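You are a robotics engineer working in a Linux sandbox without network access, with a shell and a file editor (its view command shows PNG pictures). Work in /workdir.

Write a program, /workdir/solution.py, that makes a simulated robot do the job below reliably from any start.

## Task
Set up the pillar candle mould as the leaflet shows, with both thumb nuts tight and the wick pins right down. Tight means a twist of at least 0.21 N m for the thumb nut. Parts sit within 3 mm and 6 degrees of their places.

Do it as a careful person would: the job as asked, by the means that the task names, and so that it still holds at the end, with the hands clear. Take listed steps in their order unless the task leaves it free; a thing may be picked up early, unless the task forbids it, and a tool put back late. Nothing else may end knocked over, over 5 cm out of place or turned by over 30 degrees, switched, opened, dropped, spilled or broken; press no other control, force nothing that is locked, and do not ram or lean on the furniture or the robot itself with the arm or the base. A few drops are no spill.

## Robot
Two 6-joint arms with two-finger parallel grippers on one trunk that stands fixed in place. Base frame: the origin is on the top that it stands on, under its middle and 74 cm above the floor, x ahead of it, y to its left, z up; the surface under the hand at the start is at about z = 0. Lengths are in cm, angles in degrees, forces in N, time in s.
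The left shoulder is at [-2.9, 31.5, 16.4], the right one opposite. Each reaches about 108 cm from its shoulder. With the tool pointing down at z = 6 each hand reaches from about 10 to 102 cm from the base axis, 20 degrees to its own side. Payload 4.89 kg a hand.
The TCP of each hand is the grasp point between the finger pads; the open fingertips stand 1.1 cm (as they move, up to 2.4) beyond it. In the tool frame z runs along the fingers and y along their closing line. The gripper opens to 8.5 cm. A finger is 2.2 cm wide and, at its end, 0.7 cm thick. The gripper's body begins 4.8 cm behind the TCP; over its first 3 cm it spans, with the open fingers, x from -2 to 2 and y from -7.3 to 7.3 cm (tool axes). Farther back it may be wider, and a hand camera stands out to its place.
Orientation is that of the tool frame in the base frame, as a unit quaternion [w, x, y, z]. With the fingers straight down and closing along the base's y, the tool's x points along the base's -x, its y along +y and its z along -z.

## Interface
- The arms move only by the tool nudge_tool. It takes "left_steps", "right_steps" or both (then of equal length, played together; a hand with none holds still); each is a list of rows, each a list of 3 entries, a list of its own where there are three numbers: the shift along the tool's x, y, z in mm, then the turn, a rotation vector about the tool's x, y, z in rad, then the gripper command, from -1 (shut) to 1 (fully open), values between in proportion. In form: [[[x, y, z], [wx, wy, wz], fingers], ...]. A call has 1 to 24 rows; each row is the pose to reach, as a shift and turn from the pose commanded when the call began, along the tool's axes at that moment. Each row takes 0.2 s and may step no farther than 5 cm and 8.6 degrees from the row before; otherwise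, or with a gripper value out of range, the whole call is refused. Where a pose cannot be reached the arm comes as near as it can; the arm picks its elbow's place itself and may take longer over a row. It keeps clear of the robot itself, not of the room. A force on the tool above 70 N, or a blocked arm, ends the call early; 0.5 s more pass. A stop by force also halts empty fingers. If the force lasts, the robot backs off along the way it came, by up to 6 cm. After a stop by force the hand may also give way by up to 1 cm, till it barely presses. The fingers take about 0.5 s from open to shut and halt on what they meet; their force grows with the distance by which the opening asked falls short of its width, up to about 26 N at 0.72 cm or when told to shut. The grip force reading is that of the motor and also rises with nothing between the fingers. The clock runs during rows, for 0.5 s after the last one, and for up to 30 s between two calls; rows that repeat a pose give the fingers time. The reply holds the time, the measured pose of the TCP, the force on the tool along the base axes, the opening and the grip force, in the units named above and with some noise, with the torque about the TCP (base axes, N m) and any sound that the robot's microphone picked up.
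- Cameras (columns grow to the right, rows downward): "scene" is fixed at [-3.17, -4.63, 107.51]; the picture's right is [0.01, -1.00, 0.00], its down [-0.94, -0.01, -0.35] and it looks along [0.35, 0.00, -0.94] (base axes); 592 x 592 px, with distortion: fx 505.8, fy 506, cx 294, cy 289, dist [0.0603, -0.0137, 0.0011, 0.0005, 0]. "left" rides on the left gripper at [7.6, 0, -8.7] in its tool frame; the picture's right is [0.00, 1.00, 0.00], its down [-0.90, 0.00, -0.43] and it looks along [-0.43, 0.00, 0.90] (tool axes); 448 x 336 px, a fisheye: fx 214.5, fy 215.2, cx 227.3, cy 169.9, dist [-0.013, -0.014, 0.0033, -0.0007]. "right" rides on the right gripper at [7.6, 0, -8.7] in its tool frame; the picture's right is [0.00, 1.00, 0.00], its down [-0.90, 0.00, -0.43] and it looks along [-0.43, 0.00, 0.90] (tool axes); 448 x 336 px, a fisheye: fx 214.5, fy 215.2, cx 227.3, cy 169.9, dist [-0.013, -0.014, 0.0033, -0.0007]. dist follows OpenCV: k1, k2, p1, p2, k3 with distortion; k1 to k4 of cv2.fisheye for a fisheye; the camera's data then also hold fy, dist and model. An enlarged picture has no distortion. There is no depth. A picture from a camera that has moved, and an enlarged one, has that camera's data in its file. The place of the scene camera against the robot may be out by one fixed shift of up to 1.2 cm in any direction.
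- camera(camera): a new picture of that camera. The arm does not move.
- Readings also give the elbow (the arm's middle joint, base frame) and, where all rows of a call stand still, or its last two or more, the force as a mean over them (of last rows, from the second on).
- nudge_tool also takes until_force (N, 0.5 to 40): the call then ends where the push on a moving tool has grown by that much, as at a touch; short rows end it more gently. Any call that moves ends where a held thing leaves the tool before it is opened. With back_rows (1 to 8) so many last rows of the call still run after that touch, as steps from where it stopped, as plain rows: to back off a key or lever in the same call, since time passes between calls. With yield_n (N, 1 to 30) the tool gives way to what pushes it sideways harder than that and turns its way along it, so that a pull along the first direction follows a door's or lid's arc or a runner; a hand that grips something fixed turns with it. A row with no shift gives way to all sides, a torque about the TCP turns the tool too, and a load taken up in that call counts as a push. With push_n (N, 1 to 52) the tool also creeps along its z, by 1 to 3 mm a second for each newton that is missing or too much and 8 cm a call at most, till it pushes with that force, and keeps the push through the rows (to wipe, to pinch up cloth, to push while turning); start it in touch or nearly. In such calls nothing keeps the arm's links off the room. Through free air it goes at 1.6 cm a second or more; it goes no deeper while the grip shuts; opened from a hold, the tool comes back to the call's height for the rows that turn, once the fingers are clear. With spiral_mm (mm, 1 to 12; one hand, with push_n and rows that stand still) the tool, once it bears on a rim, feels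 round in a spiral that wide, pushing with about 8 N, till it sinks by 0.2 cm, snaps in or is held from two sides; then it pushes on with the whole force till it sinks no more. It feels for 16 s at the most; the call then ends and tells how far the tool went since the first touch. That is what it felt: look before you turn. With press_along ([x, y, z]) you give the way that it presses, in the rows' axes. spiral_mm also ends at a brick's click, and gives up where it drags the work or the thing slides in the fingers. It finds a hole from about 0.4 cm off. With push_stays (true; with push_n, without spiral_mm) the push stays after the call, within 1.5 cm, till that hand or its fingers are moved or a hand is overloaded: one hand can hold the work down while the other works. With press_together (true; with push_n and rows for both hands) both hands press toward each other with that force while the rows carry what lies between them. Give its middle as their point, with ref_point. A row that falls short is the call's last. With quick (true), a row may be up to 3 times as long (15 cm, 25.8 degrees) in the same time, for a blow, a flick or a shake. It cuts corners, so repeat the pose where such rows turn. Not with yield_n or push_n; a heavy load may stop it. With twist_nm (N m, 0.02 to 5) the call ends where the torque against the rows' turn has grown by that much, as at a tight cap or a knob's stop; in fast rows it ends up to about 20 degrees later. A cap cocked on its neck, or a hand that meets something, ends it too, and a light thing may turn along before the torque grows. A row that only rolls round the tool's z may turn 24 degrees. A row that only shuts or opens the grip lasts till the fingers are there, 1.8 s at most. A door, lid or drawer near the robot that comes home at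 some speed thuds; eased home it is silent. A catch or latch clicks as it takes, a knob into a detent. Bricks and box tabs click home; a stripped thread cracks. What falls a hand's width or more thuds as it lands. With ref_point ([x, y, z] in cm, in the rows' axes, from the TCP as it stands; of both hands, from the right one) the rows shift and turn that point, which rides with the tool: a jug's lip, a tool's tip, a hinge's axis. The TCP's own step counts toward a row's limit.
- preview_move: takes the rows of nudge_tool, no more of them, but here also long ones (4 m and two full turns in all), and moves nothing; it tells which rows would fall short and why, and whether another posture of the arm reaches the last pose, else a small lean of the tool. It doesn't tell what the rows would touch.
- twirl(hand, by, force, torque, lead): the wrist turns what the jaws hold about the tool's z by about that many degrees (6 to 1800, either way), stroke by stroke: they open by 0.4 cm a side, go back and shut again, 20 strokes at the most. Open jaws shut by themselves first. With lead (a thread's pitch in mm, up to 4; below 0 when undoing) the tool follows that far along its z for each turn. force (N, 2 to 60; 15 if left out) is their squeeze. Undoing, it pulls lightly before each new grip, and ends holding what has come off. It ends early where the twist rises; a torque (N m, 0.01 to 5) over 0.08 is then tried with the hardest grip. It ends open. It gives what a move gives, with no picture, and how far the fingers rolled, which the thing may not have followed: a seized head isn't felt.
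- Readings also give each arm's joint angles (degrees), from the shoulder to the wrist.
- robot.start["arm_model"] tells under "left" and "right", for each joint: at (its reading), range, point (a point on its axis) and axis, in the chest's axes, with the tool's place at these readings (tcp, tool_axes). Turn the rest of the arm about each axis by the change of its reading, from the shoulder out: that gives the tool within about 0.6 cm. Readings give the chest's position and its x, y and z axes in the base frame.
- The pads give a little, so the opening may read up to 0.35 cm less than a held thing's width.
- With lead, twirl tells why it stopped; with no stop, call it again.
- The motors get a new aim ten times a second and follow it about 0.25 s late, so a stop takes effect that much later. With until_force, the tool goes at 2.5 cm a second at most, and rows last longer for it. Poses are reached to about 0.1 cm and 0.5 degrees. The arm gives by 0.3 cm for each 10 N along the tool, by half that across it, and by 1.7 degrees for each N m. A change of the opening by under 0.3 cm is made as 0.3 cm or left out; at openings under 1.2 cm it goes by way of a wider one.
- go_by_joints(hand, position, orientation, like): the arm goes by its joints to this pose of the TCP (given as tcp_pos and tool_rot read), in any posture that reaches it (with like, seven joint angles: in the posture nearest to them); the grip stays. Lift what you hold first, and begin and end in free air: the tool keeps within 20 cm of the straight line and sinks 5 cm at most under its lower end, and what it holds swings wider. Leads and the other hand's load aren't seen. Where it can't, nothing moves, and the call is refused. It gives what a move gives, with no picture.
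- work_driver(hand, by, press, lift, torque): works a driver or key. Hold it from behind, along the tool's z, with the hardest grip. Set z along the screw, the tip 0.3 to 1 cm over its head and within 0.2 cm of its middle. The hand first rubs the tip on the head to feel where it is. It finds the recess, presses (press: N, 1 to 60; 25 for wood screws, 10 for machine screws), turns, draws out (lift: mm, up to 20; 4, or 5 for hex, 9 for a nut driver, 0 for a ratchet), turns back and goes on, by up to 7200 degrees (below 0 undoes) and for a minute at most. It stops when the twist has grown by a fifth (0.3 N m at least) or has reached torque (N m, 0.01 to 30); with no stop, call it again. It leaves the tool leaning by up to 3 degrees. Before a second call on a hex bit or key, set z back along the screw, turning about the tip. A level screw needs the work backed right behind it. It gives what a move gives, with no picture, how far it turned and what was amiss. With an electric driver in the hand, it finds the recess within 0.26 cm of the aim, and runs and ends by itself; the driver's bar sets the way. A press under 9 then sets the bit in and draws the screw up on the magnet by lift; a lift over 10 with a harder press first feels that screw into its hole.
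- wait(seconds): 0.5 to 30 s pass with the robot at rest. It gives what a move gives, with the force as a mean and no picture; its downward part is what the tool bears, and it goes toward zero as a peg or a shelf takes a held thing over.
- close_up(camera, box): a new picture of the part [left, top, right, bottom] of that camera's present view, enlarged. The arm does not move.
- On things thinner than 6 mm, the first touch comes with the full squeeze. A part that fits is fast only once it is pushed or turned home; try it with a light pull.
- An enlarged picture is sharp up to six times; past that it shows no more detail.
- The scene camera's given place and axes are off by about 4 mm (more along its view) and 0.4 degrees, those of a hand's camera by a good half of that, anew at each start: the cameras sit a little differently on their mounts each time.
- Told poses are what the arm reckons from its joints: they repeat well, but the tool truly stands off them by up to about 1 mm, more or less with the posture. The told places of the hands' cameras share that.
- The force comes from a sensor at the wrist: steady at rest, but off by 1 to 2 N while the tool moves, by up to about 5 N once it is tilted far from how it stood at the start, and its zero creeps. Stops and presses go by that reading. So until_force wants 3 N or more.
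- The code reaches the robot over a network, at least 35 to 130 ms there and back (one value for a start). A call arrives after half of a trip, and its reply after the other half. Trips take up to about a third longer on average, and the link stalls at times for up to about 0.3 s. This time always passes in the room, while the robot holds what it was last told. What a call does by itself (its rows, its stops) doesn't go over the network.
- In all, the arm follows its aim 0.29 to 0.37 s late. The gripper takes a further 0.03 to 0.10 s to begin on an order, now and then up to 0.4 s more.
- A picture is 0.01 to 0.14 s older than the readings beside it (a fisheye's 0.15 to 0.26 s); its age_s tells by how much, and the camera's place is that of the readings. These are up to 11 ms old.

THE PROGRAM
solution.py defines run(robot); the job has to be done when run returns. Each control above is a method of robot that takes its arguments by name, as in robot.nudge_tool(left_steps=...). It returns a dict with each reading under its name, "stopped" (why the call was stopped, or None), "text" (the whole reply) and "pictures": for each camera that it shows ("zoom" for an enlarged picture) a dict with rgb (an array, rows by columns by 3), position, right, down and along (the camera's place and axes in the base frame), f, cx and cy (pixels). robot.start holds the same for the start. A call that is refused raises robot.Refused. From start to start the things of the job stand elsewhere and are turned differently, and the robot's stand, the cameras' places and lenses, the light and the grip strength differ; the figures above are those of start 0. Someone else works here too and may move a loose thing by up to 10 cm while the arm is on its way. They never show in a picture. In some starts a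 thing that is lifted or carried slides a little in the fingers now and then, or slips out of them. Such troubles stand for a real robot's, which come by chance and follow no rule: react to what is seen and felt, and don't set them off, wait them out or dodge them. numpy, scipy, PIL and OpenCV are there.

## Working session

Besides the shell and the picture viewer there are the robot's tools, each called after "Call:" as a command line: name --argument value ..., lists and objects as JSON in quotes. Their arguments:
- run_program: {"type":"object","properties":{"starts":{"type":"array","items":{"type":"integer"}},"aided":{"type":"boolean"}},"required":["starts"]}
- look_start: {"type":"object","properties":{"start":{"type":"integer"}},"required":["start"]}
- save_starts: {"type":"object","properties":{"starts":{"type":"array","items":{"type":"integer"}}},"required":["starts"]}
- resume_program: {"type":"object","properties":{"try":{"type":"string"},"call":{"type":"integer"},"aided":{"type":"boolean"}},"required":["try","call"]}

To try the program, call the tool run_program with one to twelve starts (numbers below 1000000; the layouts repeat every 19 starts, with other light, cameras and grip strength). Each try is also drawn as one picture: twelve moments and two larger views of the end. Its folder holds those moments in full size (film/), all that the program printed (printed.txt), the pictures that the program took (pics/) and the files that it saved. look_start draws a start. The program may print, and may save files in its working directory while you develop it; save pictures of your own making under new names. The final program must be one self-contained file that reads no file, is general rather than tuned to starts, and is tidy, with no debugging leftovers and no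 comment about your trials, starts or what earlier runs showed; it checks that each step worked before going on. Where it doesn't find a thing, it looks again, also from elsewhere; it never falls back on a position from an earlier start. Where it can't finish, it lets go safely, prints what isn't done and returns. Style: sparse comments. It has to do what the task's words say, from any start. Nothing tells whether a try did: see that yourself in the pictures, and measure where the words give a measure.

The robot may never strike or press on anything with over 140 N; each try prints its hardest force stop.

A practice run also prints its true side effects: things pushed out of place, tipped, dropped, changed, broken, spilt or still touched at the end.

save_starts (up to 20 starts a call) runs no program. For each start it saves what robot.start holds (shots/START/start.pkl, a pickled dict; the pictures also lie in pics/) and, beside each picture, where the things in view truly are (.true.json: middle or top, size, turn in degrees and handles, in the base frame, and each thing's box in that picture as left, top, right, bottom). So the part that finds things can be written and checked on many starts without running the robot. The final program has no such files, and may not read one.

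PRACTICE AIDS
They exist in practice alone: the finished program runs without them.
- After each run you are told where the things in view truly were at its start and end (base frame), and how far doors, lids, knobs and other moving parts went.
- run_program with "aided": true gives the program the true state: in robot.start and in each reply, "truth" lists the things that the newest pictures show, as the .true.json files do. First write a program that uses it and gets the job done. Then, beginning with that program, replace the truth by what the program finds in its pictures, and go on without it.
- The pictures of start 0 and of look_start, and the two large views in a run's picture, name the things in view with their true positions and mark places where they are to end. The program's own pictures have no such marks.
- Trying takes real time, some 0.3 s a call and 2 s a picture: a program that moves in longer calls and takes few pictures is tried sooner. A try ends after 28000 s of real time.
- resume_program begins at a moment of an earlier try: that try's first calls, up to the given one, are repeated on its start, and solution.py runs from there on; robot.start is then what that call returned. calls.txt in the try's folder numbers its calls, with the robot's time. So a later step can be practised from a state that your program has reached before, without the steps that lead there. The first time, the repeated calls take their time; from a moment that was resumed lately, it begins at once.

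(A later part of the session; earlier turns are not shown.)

```bash
cd /workdir && cat dev/p0_geom.py dev/p1_shapes.py dev/p2_arm.py
```

```text
from functools import cached_property, lru_cache
from itertools import islice, product, takewhile

import cv2
import numpy as np
from scipy.spatial import ConvexHull
from scipy.spatial.transform import Rotation

# Lengths are in cm, angles in degrees, poses are 4 x 4 matrices.

X, Y, Z = np.eye(3)
inv = np.linalg.inv
norm = np.linalg.norm


def unit(v):
    v = np.asarray(v, float)
    return v / (norm(v, axis=-1, keepdims=True) + 1e-12)


def pose(at=(0, 0, 0), axes=np.eye(3)):
    T = np.eye(4)
    T[:3, :3], T[:3, 3] = axes, at
    return T


def shift(x=0.0, y=0.0, z=0.0):
    return pose((x, y, z))


def turn(axis, degrees):
    return pose(axes=cv2.Rodrigues(unit(axis) * np.radians(degrees))[0])


def twist(d):
    """The pose made of a shift d[:3] and a rotation vector d[3:]."""
    return pose(d[:3], cv2.Rodrigues(np.array(d[3:], float))[0])


def untwist(T):
    return np.r_[T[:3, 3], Rotation.from_matrix(T[:3, :3]).as_rotvec()]


def apply(T, points):
    return points @ T[:3, :3].T + T[:3, 3]


def angle(a, b):
    return np.degrees(np.arccos(np.clip(np.dot(unit(a), unit(b)), -1, 1)))


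def apart(A, B):
    """Distance and angle between two poses."""
    d = untwist(inv(A) @ B)
    return norm(d[:3]), np.degrees(norm(d[3:]))


def heading(T):
    return np.degrees(np.arctan2(T[1, 0], T[0, 0]))


def about(T, motion):
    """T after a motion given in base axes about T's own origin."""
    return pose(T[:3, 3] + motion[:3, 3], motion[:3, :3] @ T[:3, :3])


def align(a, b):
    """The smallest turn that takes direction a to direction b."""
    axis = np.cross(a, b)
    if norm(axis) < 1e-9:
        axis = np.cross(a, (0.6, 0.48, 0.64))
    return turn(axis, angle(a, b))


# ---------------------------------------------------------------- shapes

ROUND = 36
SMOOTH, CREASE, HOLLOW = range(3)


def polygon(sides):
    """Outline by half width, with flats facing along y."""
    a = (np.arange(sides) + 0.5) * 2 * np.pi / sides + np.pi / 2
    return lambda r: np.c_[np.cos(a), np.sin(a)] * r / np.cos(np.pi / sides)


def oblong(length, width, corner):
    """Outline of a rounded rectangle by its outward offset."""
    a = np.radians((np.arange(4)[:, None] * 90 + np.linspace(0, 90, 4)).ravel())
    signs = np.repeat([[1, 1], [-1, 1], [-1, -1], [1, -1]], 4, axis=0)
    centres = signs * [length / 2 - corner, width / 2 - corner]
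    return lambda r: centres + np.c_[np.cos(a), np.sin(a)] * (corner + r)


class Hull:
    """A convex solid."""

    def __init__(self, points):
        self.points = np.asarray(points, float)
        planes = np.unique(ConvexHull(self.points).equations.round(5), axis=0)
        self.normals, self.offsets = planes[:, :3], planes[:, 3]
        low, high = self.points.min(0), self.points.max(0)
        self.centre, self.half = (low + high) / 2, (high - low) / 2

    def distance(self, points):
        return (points @ self.normals.T + self.offsets).max(axis=-1)

    def at_least(self, points):
        """The distance to the box round it."""
        return norm(np.maximum(np.abs(points - self.centre) - self.half, 0), axis=-1)

    def hides(self, points, eye, grow):
        a = points @ self.normals.T + self.offsets - grow
        b = eye @ self.normals.T + self.offsets - grow
        t = a / np.where(np.abs(a - b) < 1e-9, 1e-9, a - b)
        enter = np.where(a > b, t, 0).max(axis=1).clip(0, None)
        leave = np.where(a < b, t, 1).min(axis=1).clip(None, 1)
        return enter < leave


def box(x, y, z):
    return Hull([(a, b, c) for a in x for b in y for c in z])


class Shape:
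    """Samples along the edges of a thing, and convex solids that fill it."""

    def __init__(self, step):
        self.step = step
        self.rows = np.zeros((0, 14))
        self.hulls = []

    def edge(self, a, b, face1, face2, sort, weight):
        n = max(1, round(norm(b - a) / self.step))
        points = a + (np.arange(n)[:, None] + 0.5) / n * (b - a)
        share = min(1.0, norm(b - a) / n / self.step)
        rest = np.r_[unit(b - a), face1, face2, sort, weight * share]
        self.rows = np.vstack([self.rows, np.c_[points, np.tile(rest, (n, 1))]])

    def loft(self, outline, profile, at=(0, 0), ends=(-Z, Z), solid=True, sides=1.0):
        """Sweep a profile of (radius, height, weight of that edge) round an outline."""
        rings = [np.c_[outline(r) + at, np.full(len(outline(r)), z)] for r, z, _ in profile]
        along = np.roll(rings[0], -1, axis=0) - rings[0]
        faces = [unit(np.cross(along, b - a)) for a, b in zip(rings, rings[1:])]
        caps = [np.tile(e, (len(along), 1)) for e in ends]
        beside = [caps[0], *faces, caps[1]]
        count = len(along)
        for i, ring in enumerate(rings):
            for k in range(count if profile[i][2] else 0):
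                a, b = beside[i][k], beside[i + 1][k]
                sort = HOLLOW if np.cross(a, b) @ along[k] > 1e-6 else CREASE
                self.edge(ring[k], ring[(k + 1) % count], a, b, sort, profile[i][2])
        for i, face in enumerate(faces):
            upright = abs(face[0, 2]) < 0.3 and profile[i + 1][1] - profile[i][1] > 0.3
            for k in range(count if upright and sides else 0):
                self.edge(rings[i][k], rings[i + 1][k], face[k - 1], face[k],
                          CREASE if count <= 6 else SMOOTH, sides)
        if solid:
            self.hulls.append(Hull(np.vstack(rings)))
        return self

    def hole(self, outline, radius, height, at=(0, 0), up=1, weight=1.0):
        return self.loft(outline, [(radius, height, weight)], at, (up * Z, up * Z), solid=False)

    def plus(self, other, T):
        """This shape together with another one at pose T."""
        both, rows = Shape(self.step), other.rows.copy()
        rows[:, :12] = (rows[:, :12].reshape(-1, 3) @ T[:3, :3].T).reshape(-1, 12)
        rows[:, :3] += T[:3, 3]
        both.rows = np.vstack([self.rows, rows])
        both.hulls = self.hulls + [Hull(apply(T, h.points)) for h in other.hulls]
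        return both

    @cached_property
    def sparse(self):
        """A few of the samples."""
        rows = self.rows[np.random.default_rng(0).permutation(len(self.rows))]
        smooth = rows[:, 12] == SMOOTH
        share = min(1, 200 / (~smooth).sum())
        return np.vstack([part[:int(share * len(part))] for part in (rows[smooth], rows[~smooth])])

    def seen(self, eye, rows=None):
        """The edge samples that an eye at this place (in the shape's frame) sees."""
        rows = self.rows if rows is None else rows
        to_eye = eye - rows[:, :3]
        front1 = (rows[:, 6:9] * to_eye).sum(1) > 0
        front2 = (rows[:, 9:12] * to_eye).sum(1) > 0
        shows = [front1 != front2, front1 | front2, front1 & front2]
        rows = rows[np.choose(rows[:, 12].astype(int), shows)]
        for hull in self.hulls:
            rows = rows[~hull.hides(rows[:, :3], eye, -0.02)]
        return rows

# ---------------------------------------------------------------- arms

DOWN = pose(axes=np.diag([-1.0, 1.0, -1.0]))
UPPER_ARM, FOREARM, WRIST_OFFSET, WRIST, HAND = 42.5, 39.2, 13.4, 10.0, 24.2
OPEN = 8.5


def upright(at, yaw=0.0, pitch=0.0):
    """A tool pose with the fingers down; at yaw 0 the camera looks along x."""
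    return pose(at) @ turn(Z, yaw) @ DOWN @ turn(Y, pitch)


def tip(gap):
    """How far the fingertips stand beyond the TCP."""
    return np.sqrt(5.7 ** 2 - (gap / 2 - 0.6) ** 2) - 3.28


@lru_cache(maxsize=None)
def hand(gap):
    """Boxes round the hand in the tool frame; the camera's come last."""
    t, h = tip(gap), gap / 2
    fingers = [box((-x, x), (s * y0, s * y1), z) for s in (-1, 1) for x, y0, y1, z in [
        (1.1, h, h + 0.7, (t - 3.8, t)),
        (0.8, h + 0.7, h + 1.3, (t - 3.8, t - 0.65)),
        (1.4, h + 0.2, h + 3.3, (t - 5.8, t - 3.8)),
        (1.9, h + 0.2, 5.3 + h / 2, (-4.8, -3.0))]]
    return fingers + [box((-2, 2), (-7.3, 7.3), (-10, -4.8)),
                      box((-3.8, 3.8), (-3.8, 3.8), (-17, -10)),
                      box((-5.3, -3), (-2, 2), (-12, -8.2)),
                      box((3, 8), (-1.3, 1.3), (-14, -11)),
                      box((6.4, 9.9), (-1.5, 1.5), (-11.8, -8.4))]


class Linkage:
    """Kinematics of one arm in its elbow-up, wrist-down posture."""

    def __init__(self, start, side):
        model = start["arm_model"][side]
        self.shoulder = np.add(model["point"][0], start["chest position"])
        self.sign = 1 if side == "left" else -1
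        self.limits = np.delete(model["range"], 2, axis=0) + [4, -4]

    def frame(self, j1):
        a = np.radians(-self.sign * j1)
        return np.array([np.cos(a), np.sin(a), 0]), np.array([-np.sin(a), np.cos(a), 0])

    def joints(self, T):
        """The joint angles for this tool pose, or None."""
        z = T[:3, 2]
        w = T[:3, 3] - HAND * z - self.shoulder
        if np.hypot(w[0], w[1]) < WRIST_OFFSET + 3:
            return None
        along = np.sqrt(w[0] ** 2 + w[1] ** 2 - WRIST_OFFSET ** 2)
        j1 = -np.degrees(self.sign * np.arctan2(w[1], w[0]) + np.arctan2(WRIST_OFFSET, along))
        e, n = self.frame(j1)
        if abs(z @ n) > 0.93:
            return None
        axis = unit(np.cross(z, n))
        a, b = along - WRIST * (axis @ e), w[2] - WRIST * axis[2]
        bend = (a * a + b * b - UPPER_ARM ** 2 - FOREARM ** 2) / (2 * UPPER_ARM * FOREARM)
        if abs(bend) > 0.97:
            return None
        j3 = np.arccos(bend)
        j2 = np.arctan2(a, b) - np.arctan2(FOREARM * np.sin(j3), UPPER_ARM + FOREARM * bend)
        j4 = j2 + j3 - np.arctan2(-axis[2], axis @ e)
        j5 = np.pi / 2 + self.sign * np.arcsin(z @ n)
        j6 = np.arctan2(self.sign * np.cross(axis, T[:3, 0]) @ z, -axis @ T[:3, 0])
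        q = np.r_[j1, np.degrees([j2, j3, j4, j5, j6])]
        return q if ((q > self.limits[:, 0]) & (q < self.limits[:, 1])).all() else None

    def chain(self, q):
        """The tool pose, and the links as (start, end, radius), at these joint angles."""
        e, n = self.frame(q[0])
        side = -self.sign * n
        j2, j23, a, j5, j6 = np.radians([q[1], q[1] + q[2], q[1] + q[2] - q[3], q[4] - 90, q[5]])
        elbow = self.shoulder + UPPER_ARM * (np.sin(j2) * e + np.cos(j2) * Z)
        wrist = elbow + FOREARM * (np.sin(j23) * e + np.cos(j23) * Z)
        axis = np.cos(a) * e - np.sin(a) * Z
        centre = wrist + WRIST_OFFSET * side + WRIST * axis
        z = np.cos(j5) * np.cross(n, axis) + self.sign * np.sin(j5) * n
        x = -np.cos(j6) * axis + self.sign * np.sin(j6) * np.cross(z, axis)
        links = [(self.shoulder * [1, 1, 0], self.shoulder, 7.0),
                 (self.shoulder, self.shoulder + 14 * side, 8.6),
                 (self.shoulder + 13.8 * side, elbow + 13.8 * side, 6.0),
                 (elbow + 16 * side, elbow, 6.5),
                 (elbow, wrist, 5.0),
                 (wrist - 2 * side, wrist + 15 * side, 4.8),
                 (centre - 12 * axis, centre, 4.8),
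                 (centre - 2 * z, centre + 7 * z, 4.5)]
        return pose(centre + HAND * z, np.c_[x, np.cross(z, x), z]), links
```

```bash
cd /workdir && cat dev/p3_vision.py dev/p4_parts.py
```

```text
# ---------------------------------------------------------------- pictures

class View:
    """A picture, its camera, and the solids (pose, hull) known to block its sight."""

    def __init__(self, picture, mount, blinds=()):
        self.picture, self.mount, self.blinds = picture, mount, list(blinds)
        axes = np.c_[picture["right"], picture["down"], picture["along"]]
        self.told = pose(picture["position"], Rotation.from_matrix(axes).as_matrix())
        self.rgb = np.asarray(picture["rgb"])
        self.f = picture["f"]
        self.tone = np.log(cv2.GaussianBlur(self.rgb.astype(np.float32), (0, 0), 0.8) + 25)

    @property
    def camera(self):
        return self.told @ self.mount

    def lens(self, q):
        return lens(self.picture, q)

    def project(self, points):
        return self.lens(apply(inv(self.camera), points))

    def inside(self, uv, margin=4):
        h, w = self.rgb.shape[:2]
        return ((uv > margin) & (uv < [w - 1 - margin, h - 1 - margin])).all(axis=-1)

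    def clear(self, points, blinds=()):
        """Which of these points are in the picture with nothing known in front."""
        ok = self.inside(self.project(points))
        for T, hull in [*self.blinds, *blinds]:
            if ok.any():
                back = inv(T)
                ok[ok] = ~hull.hides(apply(back, points[ok]), apply(back, self.camera[:3, 3]), 0.04)
        return ok

    def edges(self, uv, normal, reach, keep=6):
        """Offsets and strengths of the best edges along each normal."""
        s = np.arange(-reach - 2, reach + 3, dtype=np.float32)
        lines = []
        for side in (-2.0, 0.0, 2.0):
            at = uv + side * normal[:, ::-1] * [1, -1]
            grid = (at[:, None] + s[None, :, None] * normal[:, None]).astype(np.float32)
            lines.append(cv2.remap(self.tone, grid, None, cv2.INTER_LINEAR,
                                   borderMode=cv2.BORDER_REPLICATE))
        mean = sum(lines) / 3
        g = norm(mean[:, 2:] - mean[:, :-2], axis=2) / 2
        cross = norm(lines[2] - lines[0], axis=2)[:, 2:-2] / 4
        a, b, c = g[:, :-2], g[:, 1:-1], g[:, 2:]
        sharp = np.clip(b - 1.5 * cross, 0, None)
        strength = np.where((b > a) & (b >= c), sharp ** 2 / (sharp ** 2 + EDGE ** 2), 0)
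        offset = s[2:-2] + np.clip(0.5 * (a - c) / (a - 2 * b + c - 1e-9), -0.5, 0.5)
        best = np.argsort(-strength, axis=1)[:, :keep]
        return np.take_along_axis(offset, best, 1), np.take_along_axis(strength, best, 1)


EDGE = 0.025


def lens(picture, q):
    """Pixels of points given in the camera's frame."""
    if picture.get("model") == "fisheye":
        r = np.hypot(q[..., 0], q[..., 1]) + 1e-9
        t = np.arctan2(r, q[..., 2]).clip(0, 1.5)
        k = picture["dist"]
        scale = t * (1 + k[0] * t ** 2 + k[1] * t ** 4 + k[2] * t ** 6 + k[3] * t ** 8) / r
    else:
        scale = 1 / np.maximum(q[..., 2], 1e-3)
    focal = [picture["f"], picture.get("fy", picture["f"])]
    return q[..., :2] * scale[..., None] * focal + [picture["cx"], picture["cy"]]


def stitch(tiles, f=520.0):
    """One wide picture from enlarged ones that were taken from the same place."""
    spans = np.array([[-t["cx"], -t["cy"], t["rgb"].shape[1] - t["cx"], t["rgb"].shape[0] - t["cy"]]
                      for t in tiles]) / np.array([[t["f"]] for t in tiles])
    low, high = spans[:, :2].min(0).clip(-1.15), spans[:, 2:].max(0).clip(None, 1.15)
    size = tuple(int(n) for n in (high - low) * f)
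    cx, cy = -low * f
    total, cover = np.zeros((size[1], size[0], 3), np.float32), np.zeros(size[::-1], np.float32)
    for t in tiles:
        k = f / t["f"]
        M = np.array([[k, 0, cx - k * t["cx"]], [0, k, cy - k * t["cy"]]])
        ramps = [np.minimum(np.arange(n), np.arange(n)[::-1]).clip(0, 40) for n in t["rgb"].shape[:2]]
        weight = cv2.warpAffine(np.outer(*ramps).astype(np.float32), M, size)
        total += weight[..., None] * cv2.warpAffine(np.asarray(t["rgb"], np.float32), M, size,
                                                    borderMode=cv2.BORDER_REPLICATE)
        cover += weight
    rgb = (total / (cover[..., None] + 1e-6)).round().astype(np.uint8)
    return dict(tiles[len(tiles) // 2], rgb=rgb, f=f, cx=cx, cy=cy, valid=cover > 0)


def trace(shape, T, view, reach, blinds=()):
    """Look for the edges of a shape at pose T: per sample, how its pixel moves across the edge
    with the shape's pose and with the camera's mount, and the edges that lie near."""
    camera = view.camera
    rows = shape.seen(apply(inv(T), camera[:3, 3]))
    rows = rows[view.clear(apply(T, rows[:, :3]), blinds)]
    if len(rows) < 4:
        return None
    world = apply(T, rows[:, :3])
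    q = apply(inv(camera), world)
    uv = view.lens(q)
    slope = np.stack([(view.lens(q + 0.01 * e) - uv) / 0.01 for e in (X, Y, Z)], axis=2)
    tangent = np.einsum("nij,nj->ni", slope, rows[:, 3:6] @ (camera[:3, :3].T @ T[:3, :3]).T)
    scale = view.f / norm(q, axis=1)
    normal = unit(tangent[:, ::-1] * [1, -1])
    pull = np.einsum("ni,nij->nj", normal, slope)
    outward = pull @ camera[:3, :3].T
    pixels = int(np.clip(reach * np.median(scale), 3, 45))
    offset, strength = view.edges(uv, normal, pixels)
    return dict(rows=rows, uv=uv, normal=normal, offset=offset, strength=strength, pixels=pixels,
                weight=rows[:, 13] * np.minimum(1, norm(tangent, axis=1) / scale),
                by_pose=np.c_[outward, np.cross(world - T[:3, 3], outward)],
                by_mount=-np.c_[pull, np.cross(q, pull)])


def agreement(miss, strength, width=1.2):
    return (strength * np.exp(-0.5 * (miss / width) ** 2)).max(axis=-1)


def settle(J, traces, spread, moved, chains=24):
    """The step that best lays the samples on edges, under a prior of this spread.
    Several chains start from different guesses, as parallel edges give false optima."""
    offset, strength, weight = stack(traces, "offset", "strength", "weight")
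    width, lean = np.mean([t["pixels"] for t in traces]), moved / spread
    J = (J * spread).astype(np.float32)
    offset, strength = offset.astype(np.float32), strength.astype(np.float32)
    d = np.random.default_rng(0).normal(size=(chains, len(spread))) * width / 1.5
    d /= np.maximum(np.sqrt((J ** 2).mean(0)), width / 1.5) * np.sqrt(len(spread) / 3)
    d[:2] = 0
    first = np.full(chains, max(1.5, width / 4))
    first[0] = max(1.5, width / 2)
    trust = 60 / max(weight.sum(), 60)
    for k in np.linspace(1, 0, 12):
        sigma = (first ** k * 0.9 ** (1 - k)).astype(np.float32)[:, None, None]
        miss = offset - (d.astype(np.float32) @ J.T)[:, :, None]
        near = strength * np.exp(-0.5 * (miss / sigma) ** 2)
        near /= near.sum(2, keepdims=True) + 0.1
        w = near.sum(2) * weight * trust / sigma[:, 0] ** 2
        b = ((near * offset).sum(2) * weight * trust / sigma[:, 0] ** 2) @ J - lean
        A = (w[:, None] * J.T) @ J + np.eye(len(spread))
        d = np.linalg.solve(A, b[:, :, None])[:, :, 0]
    gain = agreement(offset - (d @ J.T)[:, :, None], strength) @ weight * trust
    return d[np.argmax(gain - 0.25 * ((d + lean) ** 2).sum(1))] * spread


def stack(traces, *keys):
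    return [np.concatenate([t[k] for t in traces]) for k in keys]


def fit(shape, T, views, spread, reaches=(0.6, 0.25, 0.1), blinds=(), axes=np.eye(3), pivot=None):
    """Fit a shape's pose to the edges in these views. spread is the doubt of the guess T: three
    shifts along the given axes and three turns about them at the pivot. Gives the pose and a score."""
    spread = np.maximum(np.r_[spread[:3], np.radians(spread[3:])], 1e-5)
    frame, moved = np.kron(np.eye(2), axes), np.zeros(6)
    if pivot is not None:
        frame[:3, 3:] = np.cross(axes.T, T[:3, 3] - pivot).T
    for reach in reaches:
        traces = [t for t in (trace(shape, T, v, reach, blinds) for v in views) if t]
        if not traces:
            return T, 0.0
        d = settle(stack(traces, "by_pose")[0] @ frame, traces, spread, moved)
        T, moved = about(T, twist(frame @ d)), moved + d
    return T, score(shape, T, views, blinds)


def fit_mount(shape, T, views, blinds):
    """Fit a shape that stands on the table together with the mount that these views share."""
    spread = np.r_[0.5, 0.5, 0.03, np.radians([0.1, 0.1, 1.5]), 0.3, 0.3, 0.3, np.radians([0.3] * 3)]
    mount, moved = views[0].mount, np.zeros(12)
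    for reach in (0.8, 0.5, 0.25, 0.1, 0.1):
        traces = [t for t in (trace(shape, T, v, reach, blinds) for v in views) if t]
        if not traces:
            break
        d = settle(np.hstack(stack(traces, "by_pose", "by_mount")), traces, spread, moved)
        T, mount, moved = about(T, twist(d[:6])), mount @ twist(d[6:]), moved + d
        for view in views:
            view.mount = mount
    return T, mount, min(score(shape, T, [v], blinds) for v in views)


def score(shape, T, views, blinds=(), slack=0.0):
    """The share of the shape's visible edges that the pictures bear out.
    Each picture may be off by slack pixels."""
    traces = [t for t in (trace(shape, T, v, 0, blinds) for v in views) if t]
    shifts = np.unique(slack * np.mgrid[-1:1.1:0.5, -1:1.1:0.5].reshape(2, -1).T, axis=0)
    borne = [max(agreement(t["offset"] - (t["normal"] @ s)[:, None], t["strength"]) @ t["weight"] for s in shifts)
             for t in traces]
    return float(sum(borne) / (sum(t["weight"].sum() for t in traces) + 3))


# ---------------------------------------------------------------- the things

CIRCLE = polygon(ROUND)
MOULDS = [("round", ROUND, 2.5, 6.6), ("hexagonal", 6, 2.3, 0.0), ("square", 4, 2.2, -6.6)]
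COLOURS = {"round": (214, 15, 0.42, False), "hexagonal": (25, 8, 0.52, False), "square": (127, 28, 0.27, False)}
STUDS = (-11.6, 11.6)
BOARD, PLATE, RECESS, FLANGE, TUBE, BAR, NUT, PIN, STUD = 1.4, 1.6, 0.4, 0.5, 8.5, 0.8, 1.6, 11.2, 12.4
SHANK = 9.47    # the length of a pin under its head
RIM = PLATE - RECESS + FLANGE + TUBE


class Thing:
    """A thing of known shape. Its origin is the middle of its foot, and z its upright axis."""

    def __init__(self, name, shape, fold, margin=0.25, more=(), width=None, low=None, flips=False,
                 tilts=(), floors=(0, BOARD), colour=None, flat=False, distant=None):
        self.name, self.shape, self.fold, self.flips = name, shape, fold, flips
        self.distant = distant or shape     # how it looks from afar
        self.solids = [(h, margin) for h in shape.hulls] + list(more)      # with the room to leave
        self.bounds = Hull(np.vstack([h.points for h, _ in self.solids]))
        self.width = width      # across the grip
        self.low = low          # the height on it that the fingertips come down to
        self.tilts = tilts      # how it may lie when it doesn't stand
        self.floors = floors    # heights that it may rest on
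        self.colour = colour    # hue, its tolerance, least saturation, whether it glares
        self.flat = flat        # other things may lie on it
        self.twins = [turn(Z, 360 * k / fold) for k in range(fold)]
        self.flip = shift(z=2 * self.bounds.centre[2]) @ turn(Y, 180)
        if flips:
            self.twins += [self.flip @ S for S in self.twins]
        self.pose = None
        self.last = None        # where it was when it went missing
        self.seat = None        # its pose on the base, once it is there
        self.refuted = []       # poses that a closer look didn't bear out

    @property
    def middle(self):
        return apply(self.pose, self.bounds.centre)

    @property
    def kind(self):
        return self.name.split()[-1]

    @property
    def corners(self):
        return self.bounds.centre + self.bounds.half * list(product((-1, 1), repeat=3))

    def lose(self, refuted=False):
        self.refuted += [self.pose] * refuted
        self.last, self.pose, self.seat = self.middle, None, None

    def resting(self, T, floor):
        """T lowered or raised till the thing touches this height."""
        return shift(z=floor - apply(T, self.bounds.points)[:, 2].min()) @ T

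    def level(self, T):
        """T put exactly flat if it is nearly so, else None."""
        axes = [Z, -Z]
        if 90 in self.tilts and self.kind != "nut":
            axes += [T[2, :3] * [1, 1, 0]] if self.fold == ROUND else [S[:3, 1] for S in self.twins]
        up = min(axes, key=lambda a: angle(a, T[2, :3]))
        if np.radians(angle(up, T[2, :3])) * 2 * self.bounds.half.max() > 0.65:
            return None
        centre = pose(self.bounds.centre)
        T = about(T @ centre, align(T[:3, :3] @ up, Z)) @ inv(centre)
        P = min((self.resting(T, floor) for floor in self.floors), key=lambda P: abs(P[2, 3] - T[2, 3]))
        return P if abs(P[2, 3] - T[2, 3]) < 0.45 else T

    def twin(self, T, like):
        """Of the poses that look the same as T, the one that is turned most like the other."""
        return max((T @ S for S in self.twins), key=lambda P: np.trace(P[:3, :3].T @ like[:3, :3]))

    def alike(self, A, B, distance, degrees):
        """Whether two poses of it are the same within these bounds."""
        off = norm(apply(A, self.bounds.centre) - apply(B, self.bounds.centre))
        return off < distance and apart(self.twin(A, B), B)[1] < degrees + 5 * (self.fold == ROUND)


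def make_base():
    outline = oblong(26.86, 8.88, 0.7)
    shape = Shape(0.3).loft(outline, [(0.07, 0, 0.5), (0.07, PLATE - 0.07, 0.5), (0, PLATE, 1)])
    plate = Hull(shape.hulls.pop().points * [1, 1, 0.92])
    for _, sides, r, x in MOULDS:
        profile = [(r + 0.145, PLATE, 1), (r + 0.045, PLATE - 0.1, 1), (r + 0.045, PLATE - RECESS, 1)]
        shape.loft(polygon(sides), profile, (x, 0), (Z, Z), solid=False)
    for x in STUDS:
        shape.loft(CIRCLE, [(0.28, PLATE + 0.6, 0), (0.28, STUD - 0.3, 0), (0.2, STUD, 1)], (x, 0))
    return Thing("mould base", shape, 1, 0.3, [(plate, 0.05)], floors=[0], flat=True)


def make_seal(name, sides, r):
    outline = polygon(sides)
    shape = Shape(0.15).loft(outline, [(r, 0, 0.5), (r, 0.42, 1)])
    shape.loft(outline, [(r - 0.24, 0.42, 0.5), (r - 0.24, 1.44, 1), (r - 0.44, 1.76, 1)], ends=(Z, Z))
    shape.hole(CIRCLE, 0.7, 1.76).hole(CIRCLE, 0.19, 0, up=-1, weight=4)
    return Thing(name + " seal", shape, sides, width=2 * r - 0.48, low=0.53,
                 tilts=(24, 180), colour=COLOURS[name])


def make_tube(name, sides, r):
    outline = polygon(sides)
    near, far = [Shape(0.21).loft(outline, [(r + blur, 0, 1), (r + blur, TUBE, 1)], sides=0.5)
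                 .hole(outline, r - 0.17 - blur, TUBE).hole(outline, r - 0.17 - blur, 0, up=-1)
                 for blur in (0, 0.06)]
    return Thing(name + " tube", near, sides, width=2 * r, low=5.4, flips=True, tilts=[90], distant=far)


def make_bar():
    shape = Shape(0.2).loft(oblong(25.6, 2.0, 0.4), [(0, 0, 0.7), (0, BAR - 0.08, 0.7), (-0.08, BAR, 1)])
    for x, wide, narrow in [(x, 0.5, 0.36) for x in STUDS] + [(m[3], 0.34, 0.2) for m in MOULDS]:
        shape.loft(CIRCLE, [(wide, BAR, 3), (narrow, BAR - 0.14, 0)], (x, 0), (Z, Z), solid=False)
    return Thing("clamp bar", shape, 2, 0.1, width=2.0, low=0.12, flips=True,
                 tilts=[90], floors=(0, BOARD, 2.6))


def make_nut():
    shape = Shape(0.1).loft(CIRCLE, [(0.8, 0, 0.5), (0.8, 0.55, 0)], sides=0)
    shape.loft(polygon(12), [(1.355, 0.55, 1), (1.355, NUT - 0.08, 1), (1.275, NUT, 1)])
    return Thing("thumb nut", shape.hole(CIRCLE, 0.375, NUT), 12, width=2.71, low=0.45,
                 tilts=(45, 90, 180), colour=(46, 11, 0.42, True))


def make_pin():
    shape = Shape(0.1).loft(CIRCLE, [(0.15, 0, 4), (0.15, SHANK, 0)], sides=0.5)
    shape.loft(CIRCLE, [(0.684, SHANK, 1), (0.684, 10.975, 1), (0.5, PIN, 1)])
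    return Thing("wick pin", shape, ROUND, width=1.4, low=9.75,
                 tilts=[87], floors=(0, 1.55), colour=(1, 11, 0.42, False))


def make_board():
    return Shape(1.0).loft(oblong(28, 24, 1.2), [(0, 0, 0.5), (0, BOARD, 1)])


def make_tube_board():
    return Thing("tube board", make_board(), 2, 0.06, floors=[0], flat=True)


def make_clamp_board():
    shape = make_board().loft(oblong(17.6, 3, 0.1), [(0, BOARD, 0), (0, 4.9, 1)], (1.9, -7.45), sides=0)
    blocks = [(box((x - 0.6, x + 0.6), (5.4, 10.6), (0, 2.55)), 0.06) for x in (-9, 9)]
    return Thing("clamp board", shape, 1, 0.1, blocks, floors=[0], flat=True)


def make_leaflet():
    shape = Shape(1.0).loft(lambda x: np.array([[x, -21], [9.65, -21], [9.65, 21], [x, 21]]),
                            [(-9.65, 0, 1), (4.3, 26.5, 1)])
    return Thing("leaflet", shape, 1, 0.6, floors=[0])


def make_basket():
    shape = Shape(1.0).loft(oblong(22, 29, 1.5), [(0, 0, 0.5), (0, 9, 1)])
    return Thing("basket", shape, 2, 0.45, [(box((-8.5, 8.5), (-12, 12), (9, 13.5)), 0.45)], floors=[0])
```

```bash
cd /workdir && cat dev/p5_motion.py dev/p6_find.py
```

```text
# ---------------------------------------------------------------- moving

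class Mishap(Exception):
    """A step went wrong in a way that another attempt may mend."""


PICTURE = (448, 336)
BALL = unit([p for p in product((-1, 0, 1), repeat=3) if any(p)]) * 1.08


@lru_cache(maxsize=None)
def fixtures(right, left):
    """The room, with the wall and the shelf at these y."""
    return [(np.eye(4), box(*spans), margin) for *spans, margin in [
        ((-50, 150), (-150, 150), (-10, 0), 0.06),      # table
        ((69, 100), (-150, 150), (0, 150), 0.6),        # walls
        ((-50, 150), (-150, right), (0, 150), 0.6),
        ((34, 100), (left, 150), (0, 150), 0.6),        # shelf
        ((-12, 6.8), (-4, 4), (0, 12), 0.8),            # camera stand
        ((-30, 0.5), (-2, 2), (0, 150), 0.8)]]


def between(A, B, step=1.0):
    """Poses along the straight way from A to B, without A."""
    distance, degrees = apart(A, B)
    d = untwist(inv(A) @ B)
    count = int(max(distance, degrees / 3) / step) + 1
    return [A @ twist(d * k / count) for k in range(1, count + 1)]


def outline(path, count=24):
    """The few poses that trace a path best, without its first."""
    points = np.array([np.r_[T[:3, 3], 12 * T[:3, 0], 12 * T[:3, 2]] for T in path])
    keep = [0, len(path) - 1]
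    for _ in range(count - 1):
        line = np.array([np.interp(range(len(path)), keep, column[keep]) for column in points.T])
        keep = sorted({*keep, int(norm(points - line.T, axis=1).argmax())})
    return [path[k] for k in keep[1:]]


def beads(links):
    """Balls (centre, radius) that cover these links."""
    return np.vstack([np.c_[np.linspace(a, b, round(norm(b - a) / 4) + 2),
                            np.full(round(norm(b - a) / 4) + 2, r)] for a, b, r in links])


def separation(hull, frames, halves):
    """A lower bound of the distance from a hull to each box (frame, half sizes)."""
    axes, centres = frames[:, :3, :3], frames[:, :3, 3]
    reach = (np.abs(hull.normals @ axes) * halves[:, None]).sum(2)
    local = (hull.points - centres[:, None]) @ axes
    return np.maximum((centres @ hull.normals.T + hull.offsets - reach).max(1),
                      (np.maximum(local.min(1), -local.max(1)) - halves).max(1))


class Arm:
    def __init__(self, robot, side):
        self.robot, self.side = robot, side
        self.linkage = Linkage(robot.start, side)
        self.mount = np.eye(4)      # the hand camera's true pose in its told one
        self.lens = robot.start["pictures"][side]
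        self.eye = inv(self.read(robot.start).tool) @ View(self.lens, self.mount).told
        self.aloft = upright((36, 10 * self.linkage.sign, 28))
        self.opening = OPEN
        self.load = None            # the thing that is held
        self.grip = None            # its pose in the tool frame
        self.trail = []             # the way that it has come since it was parked
        self.calibrated = self.parked = False

    def read(self, reply):
        w, *v = reply[self.side + "_tool_rot"]
        self.tool = pose(reply[self.side + "_tcp_pos"], Rotation.from_quat([*v, w]).as_matrix())
        self.q = np.delete(reply[self.side + "_joint angles"], 2)
        self.gap = reply[self.side + "_finger_gap"]
        self.force = np.array(reply[self.side + "_contact_force"])
        self.stopped, self.text = reply["stopped"], reply["text"]
        return self

    def take_in(self, reply):
        """Read a reply, and see that what should be in the hand still is."""
        self.read(reply)
        if self.load:
            self.load.pose = self.tool @ self.grip
            if self.gap < 0.4:
                thing, self.load = self.load, None
                thing.lose()
                raise Mishap(f"the {thing.name} is not in the hand")

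    def hand(self, gap=None):
        gap = max(self.gap, self.opening) if gap is None else gap
        return hand(round(float(np.clip(gap, 0, OPEN)), 1))

    def solids(self):
        links = self.linkage.chain(self.q)[1]
        return ([(np.eye(4), Hull(np.vstack([a + r * BALL, b + r * BALL])), 2.0) for a, b, r in links]
                + [(self.tool, h, 2.0) for h in self.hand()])

    def clearance(self, path, solids, gap=None, load=None, extra=0.0):
        """The least room that the arm, with a load (thing, grip), has along these tool poses.
        It counts in each solid's margins beyond the one that is needed: below zero is too near."""
        joints = [self.linkage.joints(T) for T in path]
        if any(q is None for q in joints):
            return -np.inf
        pieces = [(np.eye(4), h) for h in self.hand(gap)] + ([(load[1], load[0].bounds)] if load else [])
        frames = np.array(path)[:, None] @ np.array([T @ pose(h.centre) for T, h in pieces])
        halves = np.array([h.half for _, h in pieces])
        least, balls = 3.0, []
        for q, boxes in zip(joints[::-2], frames[::-2]):
            links = self.linkage.chain(q)[1]
            own = beads([links[0], (*links[1][:2], 6.5), links[2], links[4]])
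            local = (own[:, :3] - boxes[:, None, :3, 3]) @ boxes[:, :3, :3]
            room = norm(np.maximum(np.abs(local) - halves[:, None], 0), axis=2) - own[:, 3]
            least = min(least, room.min() / 1.5 - 1)
            balls.append(beads(links[1:]))
        balls = np.vstack(balls)
        frames, halves = frames.reshape(-1, 4, 4), np.tile(halves, (len(path), 1))
        for T, hull, margin in solids:
            back = inv(T)
            points = apply(back, balls[:, :3])
            near = hull.at_least(points) - balls[:, 3] < 3
            if near.any():
                room = (np.maximum(hull.distance(points[near]), hull.at_least(points[near])) - balls[near, 3]).min()
                least = min(least, room / max(margin, 0.6) - 1)
            near = hull.at_least(apply(back, frames[:, :3, 3])) - norm(halves, axis=1) < 4 * margin + extra
            if near.any():
                room = separation(hull, back @ frames[near], halves[near]).min()
                least = min(least, (room - extra) / margin - 1)
        return least

    def swings(self, A, B):
        """Two ways from A to B: on a straight line, and as the joints would go."""
        a, b = self.linkage.joints(A), self.linkage.joints(B)
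        count = int(max(apart(A, B)[0], np.abs(a - b).max() / 1.5)) + 1
        shares = np.arange(1, count + 1) / count
        curved = [self.linkage.chain(a + k * (b - a))[0] for k in shares]
        return [pose(A[:3, 3] + k * (B - A)[:3, 3], T[:3, :3]) for k, T in zip(shares, curved)], curved

    def steps(self, rows):
        """These poses as the robot takes them."""
        fingers, steps, last = float(np.clip(2 * self.opening / OPEN - 1, -1, 1)), [], np.zeros(3)
        for d in [untwist(inv(self.tool) @ T) for T in rows]:
            last = min(d[3:], d[3:] - 2 * np.pi * unit(d[3:]), key=lambda w: norm(w - last))
            steps.append([(d[:3] * 10).tolist(), last.tolist(), fingers])
        return {self.side + "_steps": steps}

    def manages(self, path):
        """Whether the robot reckons that the arm can follow this path from where it is."""
        try:
            return "short" not in self.robot.preview_move(**self.steps(outline([self.tool, *path])))["text"]
        except self.robot.Refused:
            return True

    def play(self, rows, **options):
        """Send the tool through these poses, one to a row."""
        for i in range(0, len(rows), 24):
            self.take_in(self.robot.nudge_tool(**self.steps(rows[i:i + 24]), **options))
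            if self.stopped:
                break
        return self.stopped

    def follow(self, path, pace=3.5):
        """Go along a fine path, starting and ending gently."""
        rows, last, stride = [], self.tool, 1.0
        for i, T in enumerate(path):
            ahead = apart(last, path[i + 1]) if i + 1 < len(path) else (np.inf, 0)
            if max(ahead[0], ahead[1] / 2) > min(stride, pace, 1 + 0.5 * (len(path) - i)):
                rows.append(T)
                last, stride = T, stride + 1.0
        if self.play(rows):
            raise Mishap(f"the {self.side} arm {self.stopped}")

    def go(self, T, pace=3.5):
        self.follow(between(self.tool, T), pace)

    def feel(self, T, force=6.0, step=0.25):
        """Go slowly toward T; tells whether something was touched."""
        return bool(self.play(between(self.tool, T, step), until_force=force))

    def press(self, direction, force, rows=6, **options):
        along = (self.tool[:3, :3].T @ direction).tolist()
        self.play([self.tool] * rows, push_n=force, press_along=along, **options)

    def fingers(self, opening):
        self.opening = min(opening, OPEN)
        self.play([self.tool] * 2)

    def rest(self):
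        self.take_in(self.robot.wait(seconds=0.5))

    def tiles(self, low, high, size):
        """One view of this part of the picture, made of enlarged squares."""
        spots = [np.linspace(a, b - size, int(np.ceil((b - a - size) / (0.86 * size))) + 1) if b - a > size
                 else [np.clip((a + b - size) / 2, 0, n - size)] for a, b, n in zip(low, high, PICTURE)]
        boxes = [[int(x), int(y), int(x) + size, int(y) + size] for y in spots[1] for x in spots[0]]
        zooms = [self.robot.close_up(camera=self.side, box=b)["pictures"]["zoom"] for b in boxes]
        zooms = [dict(z, cx=z["cx"] - 0.5, cy=z["cy"] - 0.5) for z in zooms]
        return View(stitch(zooms) if len(zooms) > 1 else zooms[0], self.mount,
                    [(self.tool, h) for h in self.hand(self.gap)[:-2]])

    def panorama(self):
        self.rest()
        view = self.tiles((58, 6), (396, 286), 126)
        view.blinds += [(T, hull) for T, hull, _ in self.solids()[:3]]
        if self.load:
            view.blinds += [(self.load.pose, hull) for hull in self.load.shape.hulls]
        return view

    def look(self, thing, T, border=0.8):
        """An enlarged view of a thing that is expected at pose T."""
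        corners = thing.corners + border * np.sign(thing.corners - thing.bounds.centre)
        points = np.vstack([np.linspace(a, b, 5) for a, b in product(corners, corners)])
        uv = lens(self.lens, apply(inv(self.tool @ self.eye @ self.mount) @ T, points))
        low, high = [end.clip((20, 0), (428, 290)) for end in (uv.min(0), uv.max(0))]
        return self.tiles(low, high, int(np.clip(max(high - low) + 1, 80, 170)))


# ---------------------------------------------------------------- finding

class Sketch:
    """A wide view boiled down to where edges of each direction, and each hue, are near."""

    SHRINK, WAYS = 2, 12

    def __init__(self, view):
        self.view = view
        gx, gy = [cv2.Sobel(view.tone, -1, *d, scale=1 / 8) for d in ((1, 0), (0, 1))]
        way = (gx * gx - gy * gy).sum(2) + 2j * (gx * gy).sum(2)
        way = cv2.GaussianBlur(np.dstack([way.real, way.imag]), (0, 0), 1.5)
        size, way = norm(way, axis=2), np.arctan2(way[..., 1], way[..., 0])
        strength = size / (size + (0.8 * EDGE) ** 2)
        height, width = size.shape
        uv = np.mgrid[:height:8, :width:8][::-1].reshape(2, -1).T
        rays = np.c_[(uv - [view.picture["cx"], view.picture["cy"]]) / view.f, np.ones(len(uv))]
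        free = view.clear(apply(view.camera, 25 * rays)).reshape(-1, len(range(0, width, 8)))
        free = cv2.erode(free.astype(np.uint8), np.ones((3, 3)))
        self.free = self.small(np.kron(free, np.ones((8, 8)))[:height, :width] * view.picture.get("valid", 1))
        layers = []
        for k in range(self.WAYS):
            layer = strength * np.maximum(np.cos(way - 2 * np.pi * k / self.WAYS), 0) ** 2
            layer = cv2.dilate(self.small(layer), cv2.getStructuringElement(cv2.MORPH_ELLIPSE, (5, 5)))
            layers.append(cv2.GaussianBlur(layer, (0, 0), 1.2))
        busy = cv2.blur(np.mean(layers, axis=0), (15, 15))
        self.layers = ((np.array(layers) - busy) * self.free).astype(np.float16)
        self.hsv = cv2.cvtColor(self.small(view.rgb / 255), cv2.COLOR_RGB2HSV)

    def small(self, image):
        return cv2.resize(image.astype(np.float32), None, fx=1 / self.SHRINK, fy=1 / self.SHRINK,
                          interpolation=cv2.INTER_AREA)

    def cells(self, points):
        uv = self.view.project(points) / self.SHRINK + 0.25
        return (uv[..., 1].clip(0, self.free.shape[0] - 1).astype(int),
                uv[..., 0].clip(0, self.free.shape[1] - 1).astype(int))

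    def tinted(self, colour):
        hue, tolerance, saturation, shiny = colour
        off = np.abs((self.hsv[..., 0] - hue + 180) % 360 - 180)
        mask = (off < tolerance) & (self.hsv[..., 1] > saturation) & (self.hsv[..., 2] > 0.15)
        if shiny:
            mask |= (self.hsv[..., 2] > 0.95) & (self.hsv[..., 1] < saturation)
        mask = cv2.morphologyEx(mask.astype(np.float32), cv2.MORPH_OPEN, np.ones((2, 2)))
        return cv2.dilate(mask, np.ones((7, 7))) * self.free

    def support(self, shape, T, offsets, count=48):
        """For the shape at T shifted by each small offset: the edges found, and the share in sight."""
        rows = shape.seen(apply(inv(T), self.view.camera[:3, 3]), shape.sparse)
        if not len(rows):
            return np.zeros((2, len(offsets)))
        total = np.cumsum(rows[:, 13])
        rows = rows[np.searchsorted(total, (np.arange(count) + 0.5) / count * total[-1])]
        points = apply(T, rows[:, :3])
        du, dv = (self.view.project(points + 0.01 * rows[:, 3:6] @ T[:3, :3].T) - self.view.project(points)).T
        ways = np.round(np.arctan2(du, -dv) / np.pi * self.WAYS).astype(int) % self.WAYS
        v, u = self.cells(points + offsets[:, None])
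        return np.array([self.layers[ways, v, u].mean(1, dtype=float), self.free[v, u].mean(1)])


def stances(thing, tilt):
    """Poses on the table, with the middle over the origin, that cover the ways to rest with this tilt."""
    length, _, height = thing.bounds.half
    long, lying = thing.fold == 2, abs(tilt - 90) < 10
    if tilt % 180 == 0:
        span, arm, rolls = 360 / thing.fold, max(length, 2.5), [0]
    elif lying:
        span, arm, rolls = 180 if thing.flips else 360, max(length, height, 2.5), [0]
    else:
        span, arm = 360, length if long else max(height * np.sin(np.radians(tilt)), 1.1)
        rolls = [90] if long else np.arange(0, 360 / thing.fold, 30)
    for yaw, roll in product(np.arange(0, span, 50 / arm), rolls):
        yield thing.resting(turn(Z, yaw) @ turn(X, tilt) @ turn(Z, roll) @ pose(-thing.bounds.centre), 0)


def candidates(thing, sketches, grid, tilt, count):
    """The likeliest poses of a thing that rests on one of these points."""
    masks = [s.tinted(thing.colour) for s in sketches] if thing.colour else None
    found = []
    for T in stances(thing, tilt):
        spots = grid
        if masks:
            cells = [s.cells(grid + apply(T, thing.solids[-1][0].centre)) for s in sketches]
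            hits = sum(m[c] for m, c in zip(masks, cells))
            spots = grid[hits > 0.55 * sum(s.free[c] for s, c in zip(sketches, cells))]
        blocks = np.floor(spots / [14, 14, 4]) @ [1, 100, 10000]
        for block in np.unique(blocks):
            near = spots[blocks == block]
            centre = near.mean(0)
            edges, sight = sum(s.support(thing.distant, pose(centre) @ T, near - centre) for s in sketches)
            merit = edges / (sight + 0.5)
            for _ in range(4):
                k = np.argmax(merit)
                found.append((merit[k], pose(near[k]) @ T))
                merit[norm((near - near[k]) * [1, 1, 2], axis=1) < 2.5] = -1
    chosen = []
    for merit, T in sorted(found, key=lambda f: -f[0]):
        if merit > 0.12 and len(chosen) < count and not any(thing.alike(T, P, 1.2, 14) for P in chosen):
            chosen.append(T)
    return chosen


def sight(thing, T, view, blinds):
    """The share of a thing at pose T that is in plain view."""
    return view.clear(apply(T, thing.shape.sparse[::5, :3]), blinds).mean()


def refine(thing, T, views, blinds):
    """Fit a rough pose to the wide views that show it best; gives the score and the pose."""
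    def worth(view):
        return sight(thing, T, view, blinds) / norm(view.camera[:3, 3] - T[:3, 3])

    views, shape = sorted(views, key=worth)[-3:], thing.distant
    spread = (0.5, 0.5, 0.5, 7, 7, 8) if thing.width else (0.5, 0.5, 0.1, 0.1, 0.1, 3)
    T, quality = fit(shape, T, views, spread, (0.8, 0.4, 0.15), blinds)
    if quality > 0.3:
        T, quality = fit(shape, T, views, spread, (0.4, 0.15), blinds)
    flat = thing.level(T)
    if flat is not None and quality > 0.3:
        T, quality = fit(shape, flat, views, (0.3, 0.3, 0.1, 0, 0, 4), (0.25, 0.15), blinds)
    seen = sum(sight(thing, T, view, blinds) for view in views)
    return score(shape, T, views, blinds, slack=1.5) * min(1, 0.4 + 0.4 * seen), T


def footings(thing, area, others, fallen):
    """Points in the area (x0, x1, y0, y1) that a thing may rest on."""
    plan = np.mgrid[area[0]:area[1]:0.6, area[2]:area[3]:0.6, :1].reshape(3, -1).T
    grid = [plan + floor * Z for floor in thing.floors]
    for T, hull in [(t.pose, hull) for t in others for hull in t.shape.hulls if fallen]:
        top = apply(T, hull.points)[:, 2].max()
        if BOARD + 0.5 < top < STUD + 0.5:
            over = hull.distance(apply(inv(T), plan + apply(T, hull.centre)[2] * Z)) < 1.0
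            grid.append(plan[over] + top * Z)
    grid = np.vstack(grid)
    for T, hull in [(t.pose, hull) for t in others for hull in t.shape.hulls if not t.flat]:
        grid = grid[hull.distance(apply(inv(T), grid + 1.2 * Z)) > 0.4]
    return grid


def spot(thing, sketches, area, others, doubt, count, fallen):
    """Likely (score, pose) for so many things of this sort; one that has fallen may lean any way."""
    grid = footings(thing, area, others, fallen)
    views = [s.view for s in sketches]
    blinds = [(t.pose, h) for t in others for h in t.shape.hulls if not t.flat]
    odd = [t for t in (8, 16, 24, 36, 50, 68, 110, 155) if t < 90 or not thing.flips] if fallen else []
    found = []
    for tilt in dict.fromkeys((0, *thing.tilts, *odd)):
        for T in candidates(thing, sketches, grid, tilt, count + (2 if thing.colour else 6)):
            quality, T = refine(thing, T, views, blinds)
            found.append((quality - 0.02 * bool(tilt) - doubt(thing, T), T))
        if count == 1 and any(quality > 0.62 for quality, _ in found):
            break
    return found
```

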